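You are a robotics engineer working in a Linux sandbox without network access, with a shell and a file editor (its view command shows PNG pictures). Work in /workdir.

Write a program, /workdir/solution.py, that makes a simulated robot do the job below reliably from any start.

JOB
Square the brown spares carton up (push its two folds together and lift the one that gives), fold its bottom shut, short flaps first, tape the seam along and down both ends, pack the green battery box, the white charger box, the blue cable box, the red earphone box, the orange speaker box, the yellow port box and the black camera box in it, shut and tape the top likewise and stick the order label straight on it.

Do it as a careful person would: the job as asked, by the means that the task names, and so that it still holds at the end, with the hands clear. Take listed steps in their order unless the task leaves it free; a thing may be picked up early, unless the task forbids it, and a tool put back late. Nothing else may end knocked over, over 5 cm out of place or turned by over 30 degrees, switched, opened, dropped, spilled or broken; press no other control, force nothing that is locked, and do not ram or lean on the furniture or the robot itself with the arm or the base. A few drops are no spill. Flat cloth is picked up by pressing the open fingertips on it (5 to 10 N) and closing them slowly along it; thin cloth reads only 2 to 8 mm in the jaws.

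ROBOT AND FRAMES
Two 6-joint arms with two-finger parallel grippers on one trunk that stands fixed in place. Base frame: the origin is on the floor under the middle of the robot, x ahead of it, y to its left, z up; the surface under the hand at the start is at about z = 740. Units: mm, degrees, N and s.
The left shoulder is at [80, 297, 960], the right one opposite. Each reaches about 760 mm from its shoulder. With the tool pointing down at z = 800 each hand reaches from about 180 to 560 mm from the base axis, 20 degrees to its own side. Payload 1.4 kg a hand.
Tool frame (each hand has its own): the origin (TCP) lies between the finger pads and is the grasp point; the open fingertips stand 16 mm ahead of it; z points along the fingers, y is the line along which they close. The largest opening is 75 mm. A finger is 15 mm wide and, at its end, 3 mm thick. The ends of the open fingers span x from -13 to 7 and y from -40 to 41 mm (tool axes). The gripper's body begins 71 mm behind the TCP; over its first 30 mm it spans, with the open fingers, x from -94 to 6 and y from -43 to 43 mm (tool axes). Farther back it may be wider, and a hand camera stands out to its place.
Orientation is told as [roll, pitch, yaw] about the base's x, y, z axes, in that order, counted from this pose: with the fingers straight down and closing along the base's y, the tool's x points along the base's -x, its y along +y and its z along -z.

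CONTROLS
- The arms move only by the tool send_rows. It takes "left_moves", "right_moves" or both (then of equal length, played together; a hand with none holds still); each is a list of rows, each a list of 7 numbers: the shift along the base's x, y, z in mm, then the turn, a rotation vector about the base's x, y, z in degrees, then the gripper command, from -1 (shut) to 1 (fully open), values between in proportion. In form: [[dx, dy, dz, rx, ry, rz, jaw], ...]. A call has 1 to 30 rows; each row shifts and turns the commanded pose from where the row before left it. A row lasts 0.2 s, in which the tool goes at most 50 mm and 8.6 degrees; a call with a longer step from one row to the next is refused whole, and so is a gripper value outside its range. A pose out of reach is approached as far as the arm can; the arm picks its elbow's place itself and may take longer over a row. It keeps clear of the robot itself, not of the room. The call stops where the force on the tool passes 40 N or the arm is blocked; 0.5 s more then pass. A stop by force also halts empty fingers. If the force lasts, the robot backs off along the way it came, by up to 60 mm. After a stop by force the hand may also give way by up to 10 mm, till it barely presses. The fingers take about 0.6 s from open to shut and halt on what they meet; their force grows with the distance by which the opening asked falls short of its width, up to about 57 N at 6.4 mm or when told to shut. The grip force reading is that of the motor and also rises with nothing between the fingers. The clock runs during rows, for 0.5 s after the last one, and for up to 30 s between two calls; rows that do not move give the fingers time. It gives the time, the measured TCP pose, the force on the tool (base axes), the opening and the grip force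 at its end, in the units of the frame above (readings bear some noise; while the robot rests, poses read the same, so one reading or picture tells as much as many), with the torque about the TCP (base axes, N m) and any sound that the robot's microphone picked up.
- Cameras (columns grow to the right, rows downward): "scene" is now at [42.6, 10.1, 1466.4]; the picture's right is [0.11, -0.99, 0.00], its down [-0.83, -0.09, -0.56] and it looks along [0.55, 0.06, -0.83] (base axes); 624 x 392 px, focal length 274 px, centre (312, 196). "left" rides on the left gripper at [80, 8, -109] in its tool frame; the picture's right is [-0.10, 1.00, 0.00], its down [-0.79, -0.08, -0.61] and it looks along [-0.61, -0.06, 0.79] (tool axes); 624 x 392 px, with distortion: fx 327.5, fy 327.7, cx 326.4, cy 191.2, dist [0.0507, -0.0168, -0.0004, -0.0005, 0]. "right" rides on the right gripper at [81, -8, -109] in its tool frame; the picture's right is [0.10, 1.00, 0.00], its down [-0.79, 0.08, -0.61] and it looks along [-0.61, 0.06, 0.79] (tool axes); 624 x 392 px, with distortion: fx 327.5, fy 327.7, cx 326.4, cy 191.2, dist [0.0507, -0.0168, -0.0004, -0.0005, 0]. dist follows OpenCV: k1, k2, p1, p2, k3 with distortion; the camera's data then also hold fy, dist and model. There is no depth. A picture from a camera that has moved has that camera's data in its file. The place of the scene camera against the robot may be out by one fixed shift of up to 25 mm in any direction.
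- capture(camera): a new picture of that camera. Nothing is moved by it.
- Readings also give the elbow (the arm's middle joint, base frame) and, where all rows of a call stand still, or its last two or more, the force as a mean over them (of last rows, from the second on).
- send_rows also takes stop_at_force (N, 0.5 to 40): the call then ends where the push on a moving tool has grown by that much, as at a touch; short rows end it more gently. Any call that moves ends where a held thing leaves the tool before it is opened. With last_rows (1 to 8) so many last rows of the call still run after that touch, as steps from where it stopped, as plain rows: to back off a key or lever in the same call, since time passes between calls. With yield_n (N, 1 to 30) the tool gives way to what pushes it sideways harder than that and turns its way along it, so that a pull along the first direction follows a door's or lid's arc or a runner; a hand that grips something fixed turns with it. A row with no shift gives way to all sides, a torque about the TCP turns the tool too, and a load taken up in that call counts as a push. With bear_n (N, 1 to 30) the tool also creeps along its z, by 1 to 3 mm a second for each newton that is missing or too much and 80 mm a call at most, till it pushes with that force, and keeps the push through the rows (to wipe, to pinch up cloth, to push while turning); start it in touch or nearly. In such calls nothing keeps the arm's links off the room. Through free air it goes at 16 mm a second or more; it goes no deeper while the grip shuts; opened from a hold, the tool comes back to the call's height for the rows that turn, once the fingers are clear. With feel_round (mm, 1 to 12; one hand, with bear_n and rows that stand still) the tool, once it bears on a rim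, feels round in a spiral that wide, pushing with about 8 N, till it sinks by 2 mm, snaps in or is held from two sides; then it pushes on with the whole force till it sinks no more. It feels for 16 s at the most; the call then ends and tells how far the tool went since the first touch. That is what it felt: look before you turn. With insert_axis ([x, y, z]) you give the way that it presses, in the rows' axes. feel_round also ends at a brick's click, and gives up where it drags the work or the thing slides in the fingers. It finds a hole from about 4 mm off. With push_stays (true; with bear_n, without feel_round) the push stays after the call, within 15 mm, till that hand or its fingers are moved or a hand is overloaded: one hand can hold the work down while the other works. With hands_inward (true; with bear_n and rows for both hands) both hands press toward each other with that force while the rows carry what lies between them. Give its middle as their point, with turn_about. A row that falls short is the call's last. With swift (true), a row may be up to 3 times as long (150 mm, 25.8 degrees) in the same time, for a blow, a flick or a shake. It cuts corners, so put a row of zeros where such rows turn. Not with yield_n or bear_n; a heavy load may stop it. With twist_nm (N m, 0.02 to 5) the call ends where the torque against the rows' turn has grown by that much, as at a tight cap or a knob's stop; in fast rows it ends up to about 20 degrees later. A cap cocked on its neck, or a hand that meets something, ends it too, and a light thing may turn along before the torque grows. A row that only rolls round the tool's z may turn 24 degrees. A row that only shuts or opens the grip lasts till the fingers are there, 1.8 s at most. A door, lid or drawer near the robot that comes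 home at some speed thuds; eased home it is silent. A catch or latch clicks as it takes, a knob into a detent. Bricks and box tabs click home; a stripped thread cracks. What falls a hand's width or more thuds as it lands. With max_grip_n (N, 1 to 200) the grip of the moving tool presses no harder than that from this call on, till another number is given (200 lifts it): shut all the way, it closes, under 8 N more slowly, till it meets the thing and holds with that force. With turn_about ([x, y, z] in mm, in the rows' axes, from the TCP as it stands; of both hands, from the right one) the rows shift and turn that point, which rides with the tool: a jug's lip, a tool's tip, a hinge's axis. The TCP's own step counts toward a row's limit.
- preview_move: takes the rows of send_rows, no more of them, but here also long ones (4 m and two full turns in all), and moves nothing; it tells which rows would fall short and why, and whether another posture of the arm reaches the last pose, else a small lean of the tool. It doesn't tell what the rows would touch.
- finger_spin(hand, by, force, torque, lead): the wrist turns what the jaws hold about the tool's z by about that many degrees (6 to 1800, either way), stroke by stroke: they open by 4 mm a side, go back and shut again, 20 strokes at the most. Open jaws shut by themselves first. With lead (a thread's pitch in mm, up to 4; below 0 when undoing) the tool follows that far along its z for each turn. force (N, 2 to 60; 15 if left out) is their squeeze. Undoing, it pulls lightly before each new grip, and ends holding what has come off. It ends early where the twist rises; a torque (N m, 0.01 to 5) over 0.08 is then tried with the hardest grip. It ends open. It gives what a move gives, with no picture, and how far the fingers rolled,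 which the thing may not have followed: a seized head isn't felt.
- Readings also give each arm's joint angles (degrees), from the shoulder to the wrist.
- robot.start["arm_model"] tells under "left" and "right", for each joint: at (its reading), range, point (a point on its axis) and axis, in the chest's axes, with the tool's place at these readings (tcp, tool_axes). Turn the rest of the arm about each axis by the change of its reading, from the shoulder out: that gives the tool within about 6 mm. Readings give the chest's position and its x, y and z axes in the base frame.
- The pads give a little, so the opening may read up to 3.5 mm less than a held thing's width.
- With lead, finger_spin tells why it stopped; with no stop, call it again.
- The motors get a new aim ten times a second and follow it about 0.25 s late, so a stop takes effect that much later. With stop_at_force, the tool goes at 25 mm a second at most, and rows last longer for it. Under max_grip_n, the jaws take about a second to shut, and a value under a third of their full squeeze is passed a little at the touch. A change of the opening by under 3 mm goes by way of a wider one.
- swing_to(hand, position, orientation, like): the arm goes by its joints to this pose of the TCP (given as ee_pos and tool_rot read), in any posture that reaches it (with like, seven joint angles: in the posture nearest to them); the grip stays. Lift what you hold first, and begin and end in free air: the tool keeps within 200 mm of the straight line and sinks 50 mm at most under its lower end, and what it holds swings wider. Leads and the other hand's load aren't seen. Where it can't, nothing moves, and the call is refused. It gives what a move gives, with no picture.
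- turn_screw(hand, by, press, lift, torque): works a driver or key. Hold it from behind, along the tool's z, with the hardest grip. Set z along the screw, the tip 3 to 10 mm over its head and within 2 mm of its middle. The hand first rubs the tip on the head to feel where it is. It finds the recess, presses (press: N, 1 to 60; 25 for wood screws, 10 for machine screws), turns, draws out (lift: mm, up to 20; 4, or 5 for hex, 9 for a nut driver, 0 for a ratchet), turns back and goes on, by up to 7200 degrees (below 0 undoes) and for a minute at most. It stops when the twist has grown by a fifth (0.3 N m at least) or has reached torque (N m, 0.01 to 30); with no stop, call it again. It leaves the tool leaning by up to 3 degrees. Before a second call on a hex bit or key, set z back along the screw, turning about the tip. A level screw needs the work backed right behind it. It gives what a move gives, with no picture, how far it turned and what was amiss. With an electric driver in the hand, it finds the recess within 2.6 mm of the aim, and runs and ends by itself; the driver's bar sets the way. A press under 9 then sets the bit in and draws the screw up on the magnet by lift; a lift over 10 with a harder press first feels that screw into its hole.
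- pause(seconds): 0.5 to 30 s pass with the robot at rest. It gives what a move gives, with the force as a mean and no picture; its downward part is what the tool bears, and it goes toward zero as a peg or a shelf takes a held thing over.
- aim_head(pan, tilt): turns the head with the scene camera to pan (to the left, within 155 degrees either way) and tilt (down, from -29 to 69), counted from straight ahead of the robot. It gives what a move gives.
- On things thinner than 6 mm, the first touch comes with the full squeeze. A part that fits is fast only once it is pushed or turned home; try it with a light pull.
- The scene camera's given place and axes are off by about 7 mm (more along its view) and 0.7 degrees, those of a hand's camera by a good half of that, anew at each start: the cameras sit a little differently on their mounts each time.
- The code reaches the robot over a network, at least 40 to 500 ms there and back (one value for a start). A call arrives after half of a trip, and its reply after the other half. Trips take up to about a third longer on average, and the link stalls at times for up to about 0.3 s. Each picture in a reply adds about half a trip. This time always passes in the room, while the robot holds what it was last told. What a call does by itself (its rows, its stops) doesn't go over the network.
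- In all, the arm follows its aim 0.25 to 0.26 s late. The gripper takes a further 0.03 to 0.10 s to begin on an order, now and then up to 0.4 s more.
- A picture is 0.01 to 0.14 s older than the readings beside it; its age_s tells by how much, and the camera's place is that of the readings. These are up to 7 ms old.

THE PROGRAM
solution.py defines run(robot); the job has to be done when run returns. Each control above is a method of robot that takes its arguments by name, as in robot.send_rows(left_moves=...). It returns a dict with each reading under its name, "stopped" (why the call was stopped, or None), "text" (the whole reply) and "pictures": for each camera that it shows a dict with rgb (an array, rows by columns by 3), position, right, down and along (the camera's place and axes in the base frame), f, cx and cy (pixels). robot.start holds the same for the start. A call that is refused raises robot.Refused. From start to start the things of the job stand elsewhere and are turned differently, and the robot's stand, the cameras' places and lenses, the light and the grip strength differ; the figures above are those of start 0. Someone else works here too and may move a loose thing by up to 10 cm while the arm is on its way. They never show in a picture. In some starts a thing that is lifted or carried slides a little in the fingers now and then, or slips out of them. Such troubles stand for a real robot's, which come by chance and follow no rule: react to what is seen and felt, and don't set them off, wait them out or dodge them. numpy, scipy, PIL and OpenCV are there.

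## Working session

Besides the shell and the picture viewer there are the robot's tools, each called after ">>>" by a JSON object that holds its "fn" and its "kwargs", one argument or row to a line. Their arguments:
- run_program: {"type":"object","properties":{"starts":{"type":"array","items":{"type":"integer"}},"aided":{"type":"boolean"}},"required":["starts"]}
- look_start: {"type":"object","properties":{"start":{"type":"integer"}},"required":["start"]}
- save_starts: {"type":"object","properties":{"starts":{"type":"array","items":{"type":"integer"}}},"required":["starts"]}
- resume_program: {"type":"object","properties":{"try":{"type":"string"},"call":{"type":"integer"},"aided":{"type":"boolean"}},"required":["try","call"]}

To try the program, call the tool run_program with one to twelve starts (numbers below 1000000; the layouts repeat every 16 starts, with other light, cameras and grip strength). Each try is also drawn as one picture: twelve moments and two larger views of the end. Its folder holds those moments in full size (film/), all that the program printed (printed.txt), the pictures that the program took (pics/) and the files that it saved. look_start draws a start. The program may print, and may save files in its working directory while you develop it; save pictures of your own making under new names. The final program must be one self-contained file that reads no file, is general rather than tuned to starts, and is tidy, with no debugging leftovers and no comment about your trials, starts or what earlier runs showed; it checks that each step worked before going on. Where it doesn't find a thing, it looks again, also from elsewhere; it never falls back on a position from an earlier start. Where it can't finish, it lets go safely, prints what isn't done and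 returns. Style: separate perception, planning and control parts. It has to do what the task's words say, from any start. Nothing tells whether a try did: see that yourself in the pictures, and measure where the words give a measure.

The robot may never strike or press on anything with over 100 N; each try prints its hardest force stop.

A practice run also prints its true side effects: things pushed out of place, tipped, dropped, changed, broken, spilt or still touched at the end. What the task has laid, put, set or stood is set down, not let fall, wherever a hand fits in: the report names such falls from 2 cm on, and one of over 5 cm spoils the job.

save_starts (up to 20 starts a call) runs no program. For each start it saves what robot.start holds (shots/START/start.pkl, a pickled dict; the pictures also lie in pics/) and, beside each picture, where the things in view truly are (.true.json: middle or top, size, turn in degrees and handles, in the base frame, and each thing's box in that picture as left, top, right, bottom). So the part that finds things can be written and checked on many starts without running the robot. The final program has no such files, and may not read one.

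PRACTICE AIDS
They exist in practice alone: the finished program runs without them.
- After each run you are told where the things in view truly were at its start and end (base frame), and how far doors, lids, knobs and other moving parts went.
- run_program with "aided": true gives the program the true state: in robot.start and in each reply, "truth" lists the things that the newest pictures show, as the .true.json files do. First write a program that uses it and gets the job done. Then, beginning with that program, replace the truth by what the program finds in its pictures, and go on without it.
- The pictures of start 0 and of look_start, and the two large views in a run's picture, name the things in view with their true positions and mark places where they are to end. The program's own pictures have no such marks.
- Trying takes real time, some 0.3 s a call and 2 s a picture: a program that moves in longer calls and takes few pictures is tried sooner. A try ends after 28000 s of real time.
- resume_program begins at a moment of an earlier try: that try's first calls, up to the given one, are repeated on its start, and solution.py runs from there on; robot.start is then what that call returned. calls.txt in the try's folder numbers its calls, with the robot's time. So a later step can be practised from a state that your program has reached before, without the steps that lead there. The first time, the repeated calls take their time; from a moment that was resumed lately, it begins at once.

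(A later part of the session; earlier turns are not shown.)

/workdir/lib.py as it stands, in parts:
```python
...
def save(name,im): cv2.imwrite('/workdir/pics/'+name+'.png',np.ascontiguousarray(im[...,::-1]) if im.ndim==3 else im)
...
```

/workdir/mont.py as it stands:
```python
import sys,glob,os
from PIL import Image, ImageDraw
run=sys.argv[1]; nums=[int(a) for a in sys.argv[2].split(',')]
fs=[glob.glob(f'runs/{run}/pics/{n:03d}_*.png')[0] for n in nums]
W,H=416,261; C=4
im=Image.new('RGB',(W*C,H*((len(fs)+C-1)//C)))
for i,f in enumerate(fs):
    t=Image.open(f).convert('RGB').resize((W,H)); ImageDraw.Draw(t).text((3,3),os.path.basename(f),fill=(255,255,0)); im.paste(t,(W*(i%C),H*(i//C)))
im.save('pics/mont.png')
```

View /workdir/pics/w2.png

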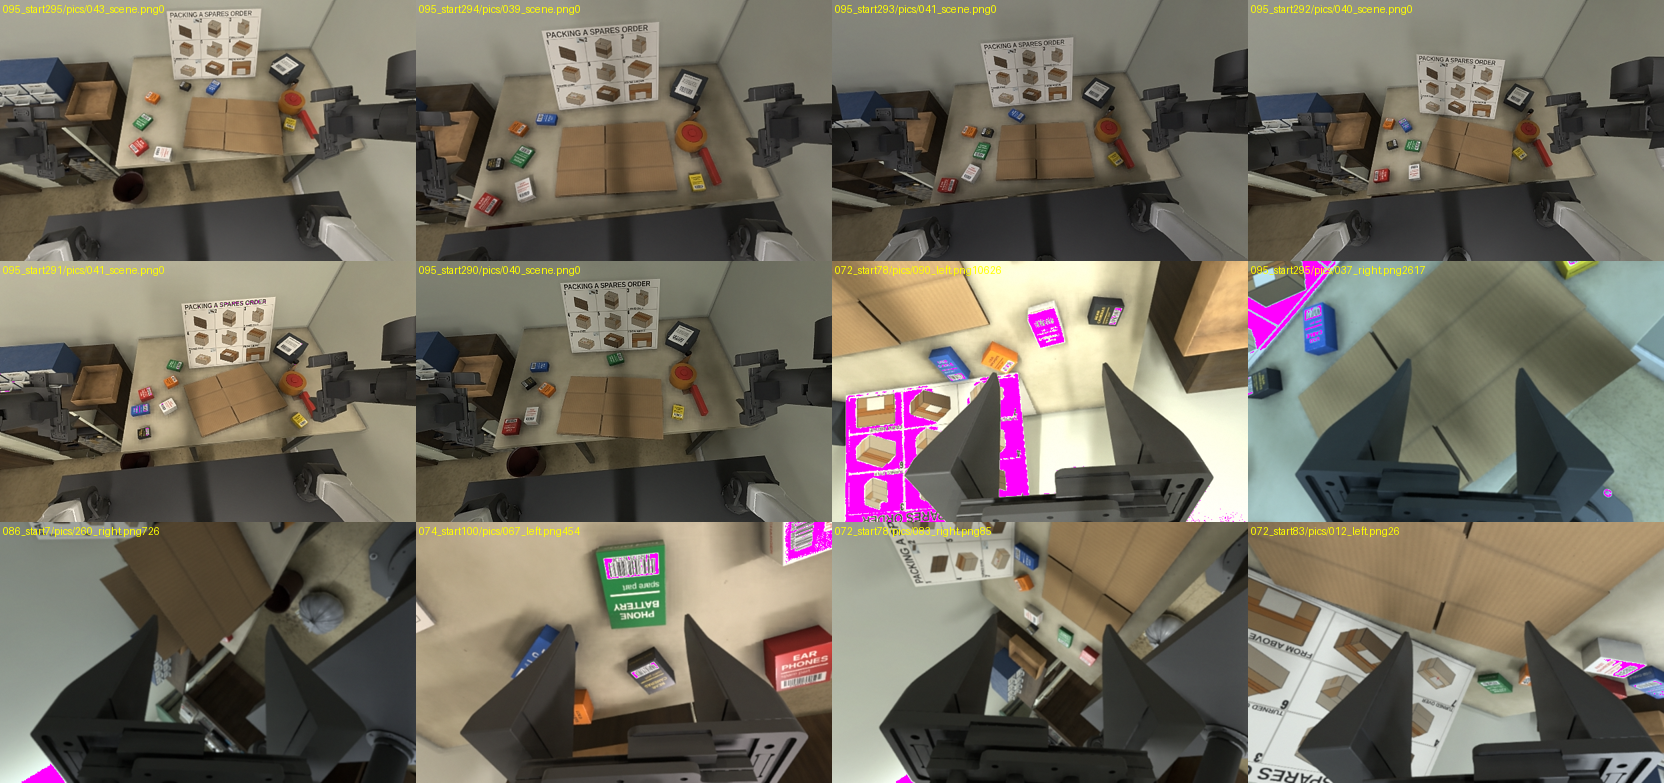

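```bash
cd /workdir && cat runs/095_start285/printed.txt; sed -n 372,420p runs/095_start295/calls.txt | tr '\n' ';'; echo; ls runs/095_start295/pics/*.png | xargs -n1 basename | sed -n 88,122p | tr '\n' ' '; echo; grep -n swing runs/095_start285/calls.txt | tr '\n' ';'; ls runs/095_start285/pics/*.png | xargs -n1 basename | sed -n 18,140p | tr '\n' ' ' | sed 's/.png//g'
```

```text
Drawing back, as stopped in row 8 (left hand): the arm was blocked (hand on something outside); the commanded pose is now the measured one.
The order is packed, taped and labelled.
372 929.5 s send_rows;373 932.2 s send_rows;374 934.1 s send_rows;375 934.6 s capture;376 940.1 s send_rows;377 943.3 s send_rows;378 945.4 s send_rows;379 946.9 s send_rows;380 949.0 s send_rows;381 951.1 s send_rows;382 954.3 s send_rows;383 955.7 s send_rows;384 957.9 s send_rows;385 960.3 s send_rows;386 962.9 s send_rows;387 964.1 s swing_to;388 968.0 s send_rows;389 969.2 s swing_to;390 969.6 s capture;391 970.3 s capture;392 970.9 s capture;393 971.8 s capture;394 980.2 s send_rows;395 980.6 s capture;396 983.4 s send_rows;397 985.5 s send_rows;398 986.6 s send_rows;399 989.3 s send_rows;400 991.6 s send_rows;401 992.8 s swing_to;402 999.8 s send_rows;403 1001.0 s swing_to;404 1002.3 s swing_to;405 1004.9 s send_rows;406 1006.0 s swing_to;407 1006.4 s capture;408 1007.0 s capture;409 1007.7 s capture;410 1008.5 s capture;411 1016.9 s send_rows;412 1017.4 s capture;413 1020.2 s send_rows;414 1024.6 s send_rows;415 1026.4 s send_rows;416 1027.8 s pause;417 1028.3 s capture;418 1032.5 s send_rows;419 1033.0 s capture;420 1035.8 s send_rows;
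344_right.png 349_right.png 351_right.png 365_right.png 367_right.png 372_scene.png 381_right.png 386_scene.png 395_left.png 400_scene.png 409_right.png 414_scene.png 429_scene.png 430_left.png 431_right.png 432_scene.png 434_left.png 446_scene.png 447_left.png 448_right.png 449_scene.png 451_left.png 456_left.png 458_left.png 463_left.png 465_left.png 479_left.png 481_left.png 486_scene.png 496_left.png 498_left.png 511_left.png 514_left.png 519_scene.png 528_scene.png 
195:195 449.7 s swing_to;197:197 457.2 s swing_to;198:198 458.1 s swing_to;200:200 462.6 s swing_to;042_scene 043_scene 044_scene 047_right 063_right 066_left 082_left 084_scene 100_scene 101_left 102_right 104_scene 112_scene 113_left 114_right 116_scene 122_scene 123_left 124_right 133_scene 134_left 135_right 136_scene 138_scene 139_right 153_scene 155_scene 168_scene 169_right 213_scene 214_left 215_right 217_right 219_scene 232_scene 233_left 234_right 235_scene 237_scene 244_scene 245_left 246_right 248_scene 255_scene 256_left 257_right 259_scene 266_scene 267_left 268_right 276_scene 277_left 278_right 280_left 294_left 296_left 301_scene 310_right 324_right 326_right 331_scene 340_right 345_scene 354_left 359_scene 368_left 373_scene 383_left 388_scene 397_left 402_scene 411_scene 416_scene 417_left 418_right 426_scene 427_left 428_right 429_scene 431_scene 444_scene 445_right 483_scene 484_left 485_right 487_right 489_scene 491_right 498_scene 515_scene 516_left 517_right 518_scene 520_scene 521_right 534_scene 
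```

```bash
cd /workdir && python3 mont.py 095_start295 429,434,446,451,456,458,463,465 && cp pics/mont.png pics/m1.png && python3 mont.py 095_start285 213,219,232,237 && python3 -c "
from PIL import Image
a,b=Image.open('pics/m1.png'),Image.open('pics/mont.png'); c=Image.new('RGB',(a.width,a.height+b.height)); c.paste(a,(0,0)); c.paste(b,(0,a.height)); c.save('pics/mont.png')"; sed -n 186,201p runs/095_start285/calls.txt | tr '\n' ';'; sed -n 486,596p p/i_job.py
```

```text
186 430.7 s send_rows;187 430.9 s capture;188 437.8 s send_rows;189 438.1 s capture;190 441.1 s send_rows;191 443.9 s send_rows;192 444.9 s send_rows;193 446.9 s send_rows;194 448.7 s send_rows;195 449.7 s swing_to;196 456.2 s send_rows;197 457.2 s swing_to;198 458.1 s swing_to;199 461.6 s send_rows;200 462.6 s swing_to;201 462.9 s capture;        squeeze((70, 4), (80, 4), (95, 3.5), ground=last, high=20)
        held = cage(last, 95, 3, 8)
        self.rig.move(left=[self.arms["left"].aim, brace(last, 95, 0, 25, 40), brace(last, 95, 0, 130, 150)], right=held)

    def stand(self, up):
        """Turn the carton over between the fingertips until its top points up (1) or down (-1), and see that it is still square."""
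        for _ in range(8):
            carton = self.world.carton
            sheared = up < 0 and abs(carton.corner - 90) > (6 if carton.stands else 15)
            if sheared and carton.stands:
                self.true_up()
            elif sheared:
                self.square(creased=True)
            elif carton.askew or carton.pose.R[2, 2] * up < 0.5:
                self.turn_over()
            else:
                return
        raise Failed("the carton does not come to stand as it should")

    def turn_over(self):
        carton, (frames, pinches) = self.world.carton, self.planner.turning(self.work.p)
        self.carry(frames, pinches)
        held = frames[0][0].inv() @ carton.pose
        guesses = [carton.at(frames[-1][0] @ Pose(R=rot_y(more)) @ held).on_table() for more in (0, -90, 90)]
        self.world.carton = guesses[0]
        self.see_carton(*guesses[:2 if carton.flaps.max() < 60 else 3])

    def carry(self, frames, pinches, force=7.0):
        """Pinch the carton by two walls and take it through frames, for as long as it stays between the fingers."""
        def ways(*states):
            return {hand: [pinch(*state) for state in states] for hand, pinch in pinches.items()}

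        def holding():
            return max(np.linalg.norm(arm.miss) for arm in self.arms.values()) < 22
        first, last = frames[0], frames[-1]
        self.travel(2, **{hand: way[0] for hand, way in ways((*first, 0, 35)).items()})
        self.check_carton()
        self.rig.move(speed=35, **ways((*first, 0, 8), (*first, 0, 2), (*first, 2), (*first, 4), (*first, force), (*first, force)))
        trace("pinched", *HANDS)
        if not holding():
            raise Failed("the fingers have missed the carton's walls")
        for part in (frames[:-5], frames[-5:-3], frames[-3:]):
            self.rig.move(speed=80, turn=20, rest=2, **ways(*[(*frame, force) for frame in part]))
            trace("carried", *HANDS)
            if not holding():
                last = (part[-1][0].shifted(UP * max(0, *[arm.miss[2] for arm in self.arms.values()])), part[-1][1])
                break
        self.rig.move(speed=45, **ways((*last, 2), (*last, 0, 4), (*last, 0, 35)))

    def true_up(self):
        """Pull the standing carton square."""
        if self.world.carton.askew:
            self.draw(level(*self.work.p, -90))
        carton = self.world.carton
        self.lead_by_flaps(self.planner.truing(self.work.p))
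        self.world.carton = Carton(level(*self.work.p[:2], carton.pose.p[2]) @ carton.across.inv() @ carton.pose, 90, carton.flaps)
        self.see_carton(self.world.carton, carton)

    def draw(self, place, slack=1.0):
        """Bring the carton's middle to a place and its seam along that place's x: by a long flap if they stand up, or else by its walls."""
        for _ in range(4):
            carton = self.world.carton
            goal = Pose((*place.p[:2], carton.lid.p[2]), place.R)
            far, turn = carton.lid.gap(goal)
            if far < 22 * slack and turn < 7 * slack:
                return
            if carton.flaps[carton.upper][2:].max() < 15:
                self.lead_by_flaps(self.planner.drawing(goal))
            else:
                frames = swivelling(carton.across, goal.p, goal.yaw + 90)
                self.carry(frames, self.planner.pinches(frames, TO_SWIVEL))
            self.world.carton = carton.at(goal @ carton.lid.inv() @ carton.pose)
            self.see_carton(self.world.carton, carton)
        raise Failed("the carton does not come to its place")

    def lead_by_flaps(self, ways):
        """Grip a flap at the start of each hand's way and, if the jaws have caught it, lead it to the way's end."""
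        def at(index, jaw, high=0.0):
            return {hand: way[index].opened(jaw).shifted(UP * high) for hand, way in ways.items()}
        self.travel(3, **{"right": resting("right"), **at(0, 50, 45)})
        self.rig.move(speed=80, **at(0, 50))
        self.rig.move(rest=3, grip=self.FULL_GRIP, **at(0, 0))
        caught = min(self.arms[hand].width for hand in ways) > 0.7
        if caught:
            self.rig.move(speed=60, turn=20, rest=1, **ways)
        trace("flap", *ways)
        self.rig.move(rest=3, **at(-1 if caught else 0, 50))
        self.rig.move(**at(-1 if caught else 0, 50, 50))

    # ---- shutting and taping an end

    def fold_short(self):
        """Fold the short flaps in, well past shut, and hold them there so that they come to rest shut."""
        lid = self.world.carton.lid
        folds = self.planner.short_folds(lid)

        def ways(states):
            return {hand: [fold(lid, *state) for state in states] for hand, fold in folds.items()}
        self.travel(2, **{hand: way[0] for hand, way in ways(SHORT_FOLD).items()})
        self.check_carton()
        self.rig.move(speed=65, **ways(SHORT_FOLD))
        trace("overbent", *HANDS)
        self.rig.pause(12)
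        self.rig.move(speed=100, **ways(SHORT_RELEASE))
        standing, self.world.carton = self.world.carton, self.world.carton.folded(90, 90, 0, 0)
        self.see_carton(self.world.carton, standing)
        if self.world.carton.flaps[standing.upper][:2].min() < 60:
            raise Failed("the short flaps do not stay down")

    def move_gun(self, place, suits=lambda gun: False):
        """Lay the gun in a place, unless it suits as it lies.  If no one grasp gets it there, it goes by way of its parking."""
```

View /workdir/pics/mont.png

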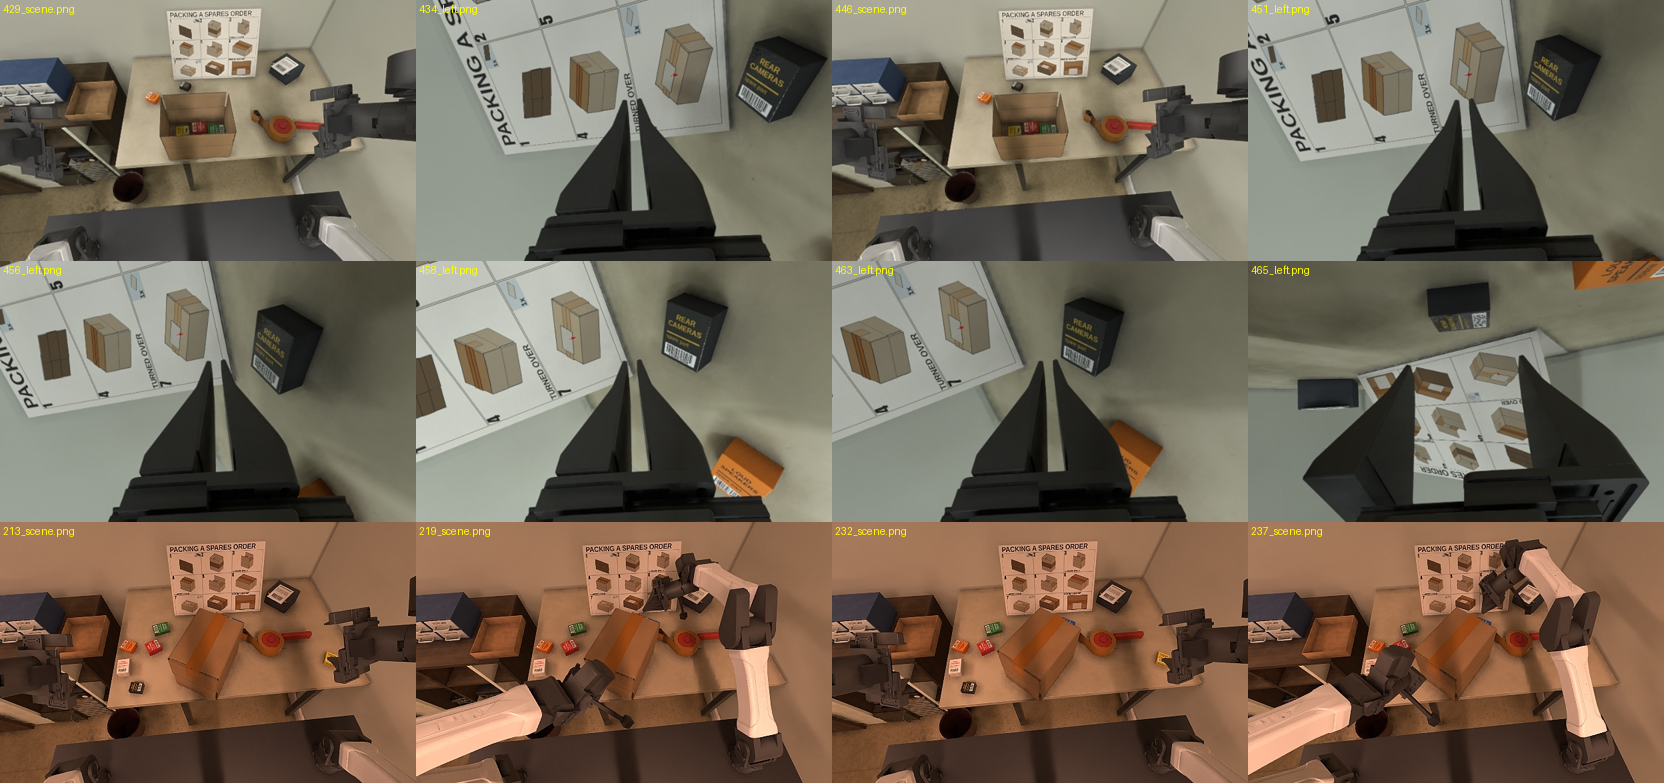

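```bash
cd /workdir && sed -n 297,311p p/i_job.py; sed -n 182,200p p/g_plan.py; sed -n 265,276p p/g_plan.py; cat ed.py; sed -n 1,60p fake.py; cat x5.py; grep -n "def gap" -A5 p/a_geometry.py; grep -n "class Block" -A32 p/a_geometry.py
```

```text
        self.push_height = 3.3

    def steps(self):
        def closing(end):
            return [(f"fold the short flaps of the {end}", self.fold_short),
                    (f"turn the {end}'s seam to the gun", lambda: self.draw(self.work)), (f"shut and tape the {end}", self.tape)]
        return [("calibrate the arms and cameras", self.calibrate), ("find the things", self.survey), ("clear the place of work", self.clear),
                ("square the carton up", self.square), ("stand the carton bottom up", partial(self.stand, -1)), *closing("bottom"),
                ("stand the carton upright", partial(self.stand, 1)),
                ("draw the carton near", lambda: self.draw(self.planner.open_carton().lid)),
                *[(f"pack the {name} box", partial(self.pack, name)) for name in Planner.STOWAGE], *closing("top"),
                ("stick the label on", self.label), ("put the tape gun back", self.put_gun_back)]

    def run(self):
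        """Take the steps in their order.  If one cannot be done, all that is still done is to put the gun back."""
    def work_place(self):
        """The level frame on the table where the carton is worked on, with x along the seam as it is taped."""
        table = self.world.table.p
        x, y = max(420, table[0] - World.TABLE_SIZE[0] / 2 + 140), np.clip(table[1] + 55, -20, 20)
        heading = np.interp(x, (420, 490), (-27, -36))
        nudges = sorted(itertools.product((0, 10, -10, 20), (0, -15, 15, -30), range(-16, 9, 4)), key=lambda nudge: np.abs(nudge) @ (1, 1, 3))
        places = (level(x + dx, y + dy, TABLE, heading + turn) for dx, dy, turn in nudges)
        return best_of(places, lambda place: min(map(self.taping_ease, self.lids(place))))[0]

    def open_carton(self):
        """The carton as it is to stand for packing: near the table's edge, where the hands reach down into it."""
        x = max(370, self.world.table.p[0] - World.TABLE_SIZE[0] / 2 + 95)
        return Carton(level(x, -20, TABLE + Carton.LID, 90), flaps=(0, 0, 0, 0, 90, 90, 90, 90))

    @staticmethod
    def lids(work):
        """The carton's upper end at the place of work: upright, and standing on its top flaps."""
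        return [work.shifted(UP * (2 * Carton.LID + flaps)) for flaps in (0, Carton.FLAP)]

    def flap_way(self, hand, asides, states):
        """A hand's aims as it leads the carton through states by one of the flaps that stand so far aside."""
        choices = [(aside, pitch) for pitch in (-20, -10, -30, -40, -52) for aside in asides]
        grip = self.choose(hand, gripping_flap, choices, [(*states[0], 45, 50), *states, (*states[-1], 45, 50)])
        return [grip(*state) for state in states]

    def drawing(self, goal):
        """The left hand's way as it brings the carton's lid to a goal by a long flap."""
        aside, lid = (Carton.WIDE + Carton.CARD) / 2, self.world.carton.lid
        return {"left": self.flap_way("left", (-aside, aside), [(lid.toward(goal, share), 0) for share in np.linspace(0, 1, 5)])}

    def truing(self, goal):
def sub(f,a,b,n=1):
    f=[g for g in __import__('glob').glob('/workdir/p/'+f+'_*.py')][0] if len(f)==1 else f
    s=open(f).read(); assert s.count(a)==n,(f,a[:60],s.count(a)); open(f,'w').write(s.replace(a,b))
def cut(f,a,b,new):
    """replace from the start of a up to (not including) b"""
    f=[g for g in __import__('glob').glob('/workdir/p/'+f+'_*.py')][0] if len(f)==1 else f
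    s=open(f).read(); assert s.count(a)==1,(f,a[:60],s.count(a)); i=s.index(a); j=s.index(b,i+len(a)) if b else len(s); open(f,'w').write(s[:i]+new+s[j:])
# dry run with a kinematic fake robot and perfect perception: fake.py layouts [grep pattern]
import sys,io,re,contextlib,os
exec(open('/workdir/plib.py').read())
FIRST=0;LAST=99;SNAP={};SKIP=();LIMIT=1e5
exec(open('/workdir/dev.py').read())
LAY=pickle.load(open('/workdir/layouts.pkl','rb'))
class Fake:
    Refused=RuntimeError
    def __init__(s,i): s.start=shot(i); s.t=0; s.job=None; s.grip={h:0 for h in HANDS}; s.w={h:75 for h in HANDS}; s.pics=0
    def reply(s):
        r=dict(stopped=None,text='',heard='rip'); D['n']+=1; D['time']=s.t
        for h,a in s.job.arms.items():
            q=a.wanted+slack(a.wanted,a.lead); P=a.nominal.forward(q)
            r.update({h+'_joint angles':np.insert(q,2,0),h+'_ee_pos':P.p,h+'_tool_rot':Rotation.from_matrix(P.R@TOOL_DOWN).as_euler('xyz',degrees=True),h+'_gripper_width':max(s.w[h],s.grip[h])})
        return r
    def send_rows(s,**k):
        for h in HANDS:
            if h+'_moves' in k: n=len(k[h+'_moves']); s.w[h]=(k[h+'_moves'][-1][6]+1)*37.5
        s.t+=n*.2+.8; return s.reply()
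    def pause(s,seconds): s.t+=seconds; return s.reply()
class Pic:
    def without(s,*a): return s
def find_carton(c,g,r): return g[0]
def find_near_box(c,w,b,r): return 1.0,b
def find_packed(c,l,b,o): return 1.0,b
def find_gun(c,g,*a): return g
def find_label(c,l,*a): return l
def tape_share(*a): return 1.0
def has_moved(*a): return False
def find_board(c,t): return D['job'].world.board
_play=Rig.play
def play(self,tracks,**o):
    worst=(99,);lim=(99,)
    for k in range(0,len(list(tracks.values())[0]),2):
        B={}
        for h,a in self.arms.items():
            aim=tracks[h][k] if h in tracks else a.aim; q=a.kin.inverse(aim.pose)
            if q is None: return _play(self,tracks,**o)
            q=q+a.give(q,aim); B[h]=a.balls(q,aim.jaw)
            if h in tracks: lim=min(lim,(a.kin.margin(q),h,fmt(q)),(Solids(World().room()).clearance(B[h]),h,'body'))
        worst=min(worst,(between(*B.values()),k))
    if worst[0]<5.5: say('WARN arms %.0f'%worst[0])
    if lim[0]<0: say('WARN limit %.0f %s %s'%lim)
    _play(self,tracks,**o)
Rig.play=play
class Dry(Job):
    def look(s,name): s.rig.robot.pics+=1; return Pic()
    def calibrate(s):
        L=s.L; T=L['T']; W=s.world; c=T['carton']; s.rest()
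        R=np.random.default_rng(s.seed); k=float(s.seed>=16); g=np.r_[R.normal(size=2)*3*k,0]
        n=lambda P,d,a:P.shifted(g).moved(*R.normal(size=3)*(d,d,a)*k)
        for a in s.arms.values(): a.correct(Calibration.arm_errors(Calibration,a.hand,R.normal(size=15)*Errors.SPREAD*.85*k))
        W.carton=Carton.lying(n(level(*c['centre'][:2],740,c['yaw']+90),1,.3),2.2); W.table=n(level(*L['table']),3,.3); W.board=n(level(*L['board']),5,1)
        for h in HANDS:
            V=s.planner.calibration_views(h); trace('views',len(V))
            for v in V: s.go_alone(h,v)
        W.gun=n(level(*W.table.p+(-125,-270,29)-g,4),4,2); l=T['order label']; W.feeder=n(level(*l['centre'],l['yaw']+90),3,1)
        W.boxes={m.split()[0]:Box(m.split()[0],n(level(*t['centre'],t['yaw']+90),3,2)) for m,t in T.items() if m.split()[0] in Box.SIZES and m.endswith('box')}
        if s.seed>=48:
            for _ in range(200):
def truly(job,name):
    job.rest(); job.look('scene')
    t=[t for k,t in D['T'].items() if k.startswith(name) and k.endswith(' box')]
    if not t: return None
    t=t[0]; flat=Box(name,level(*(np.array(t['centre'])+D['gauge'])[:2],TABLE+Box.SIZES[name][2]/2))
    say('truly',name,str(t['centre']),str(t['yaw']),str(t['tilt']))
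    return min(flat.attitudes(),key=lambda b:abs(b.pose.p[2]-t['centre'][2]))
def tip(job,name,turns):
    P=job.planner
    def plan(box):
        ease=P.judge(ignored=[name]); hand=P.nearer(box.pose.p)
        for pitch,turn in itertools.product((55,48,62,-35,-42,-28),turns):
            grasp=touch(vec(0,0,0),from_rpy(0,-pitch,turn)).pose if box.size[2]>30 else box_grasp(box,turn,pitch)
            if ease(hand,reaching(box,grasp))<3: continue
            ax=rot_z(turn)@(0,1,0); Rq=from_rotvec(ax*90*np.sign(pitch)); size=np.abs(Rq@box.size).round()
            for x,y,yaw in itertools.product(range(330,560,30),range(-150,400,30) if hand=='left' else range(-400,150,30),range(-180,180,30)):
                base=level(x,y,TABLE+size[2]/2,yaw)
                st=Box(name,base if size[0]>size[1] else base.moved(0,0,90),(max(size[:2]),min(size[:2]),size[2]))
                if job.world.on_table(st.corners)<35 or Solids(job.world.obstacles('table',name)).clearance(st.balls)<30: continue
                way=reaching(box.at(base@Pose((0,0,0),Rq)),grasp,20)
                if ease(hand,way)>4: return hand,grasp,st,way
    box=job.box(name); ch=plan(box)
    if not ch: say('cannot tip',name,loud=True); return
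    hand,grasp,st,way=ch
    job.go_alone(hand,reaching(box,grasp)[0])
    if not box.tipped: box=job.see_box(hand,box,60)
    del job.world.boxes[name]
    job.take(hand,reaching(box,grasp),list(box.size),box_load(box,grasp),job.BOX_GRIP); job.put(hand,way)
    got=truly(job,name)
    if got is None or got.size[2]!=st.size[2]: say('not tipped',name,loud=True); job.world.boxes.pop(name,None); return
    st=st.at(Pose(got.pose.p,st.pose.R)); job.world.boxes[name]=st
    flat=st.attitudes()[0]
    for h,g in list(itertools.islice(P.grasps(flat),9))[::2]:
        job.go_alone(h,reaching(flat,g)[0].shifted(UP*(10 if st.size[2]>60 else 0))); job.look(h); trace('box',(1.0,st))
    return True
def right(job,name):
    box=job.world.boxes[name]; ch=job.planner.righting(box,[])
    if not ch: say('cannot right',name,loud=True); return
    hand,grasp,flat,way=ch
    job.go_alone(hand,reaching(box,grasp)[0]); job.look(hand); trace('box',(1.0,box)); del job.world.boxes[name]
    job.take(hand,reaching(box,grasp),list(box.size),box_load(box,grasp),job.BOX_GRIP); job.put(hand,way)
    job.rig.pause(0.5); trace('want',flat); job.see_box(hand,flat,120); truly(job,name)
def both(job,name,*seq):
    try:
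        ok=False
        for turns in seq:
            if not tip(job,name,turns): break
            ok=True
        if ok and name in job.world.boxes: right(job,name)
    except Exception as e:
        trace('failed',e); job.withdraw()
def after(job):
    W,L=(0,180),(90,270)
    k=int(abs(job.world.boxes['green'].pose.p[0]))//20%2
    for name,seq in (('blue',[W,W]),('white',[L] if k else [W]),('red',[W] if k else [L]),('black',[L] if k else [W]),('orange',[W] if k else [L]),('green',[W,W]),('yellow',[L] if k else [W])):
        both(job,name,*seq)
124:    def gap(self, other):
125-        """Distance and angle to another pose."""
126-        trace = np.trace(other.R @ self.R.T)
127-        return np.linalg.norm(other.p - self.p), math.degrees(math.acos(min(1.0, max(-1.0, (trace - 1) / 2))))
128-
129-
134:class Block:
135-    """A cuboid round the origin of its pose."""
136-
137-    def __init__(self, pose, size):
138-        self.pose, self.size = pose, np.asarray(size, float)
139-
140-    @property
141-    def corners(self):
142-        return self.pose(CUBE * self.size / 2)
143-
144-    @property
145-    def balls(self):
146-        """Points all over it, as balls of no size."""
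147-        return np.c_[self.pose(LATTICE * self.size / 2), np.zeros(len(LATTICE))]
148-
149-
150-def span(frame, x, y, z):
151-    """The block that fills the given ranges of a frame."""
152-    low, high = np.array([x, y, z], float).T
153-    return Block(frame @ Pose((low + high) / 2), np.abs(high - low))
154-
155-
156-def carried(pose, balls):
157-    """Balls (rows of x, y, z, radius) mapped out of a frame."""
158-    return np.column_stack([pose(balls[:, :3]), balls[:, 3]])
159-
160-
161-class Solids:
162-    """Blocks to measure distances to."""
163-
164-    def __init__(self, blocks):
165-        self.axes = np.array([block.pose.R.T for block in blocks]).reshape(-1, 3, 3)
166-        self.centres = np.array([block.pose.p @ block.pose.R for block in blocks]).reshape(-1, 3, 1)
```

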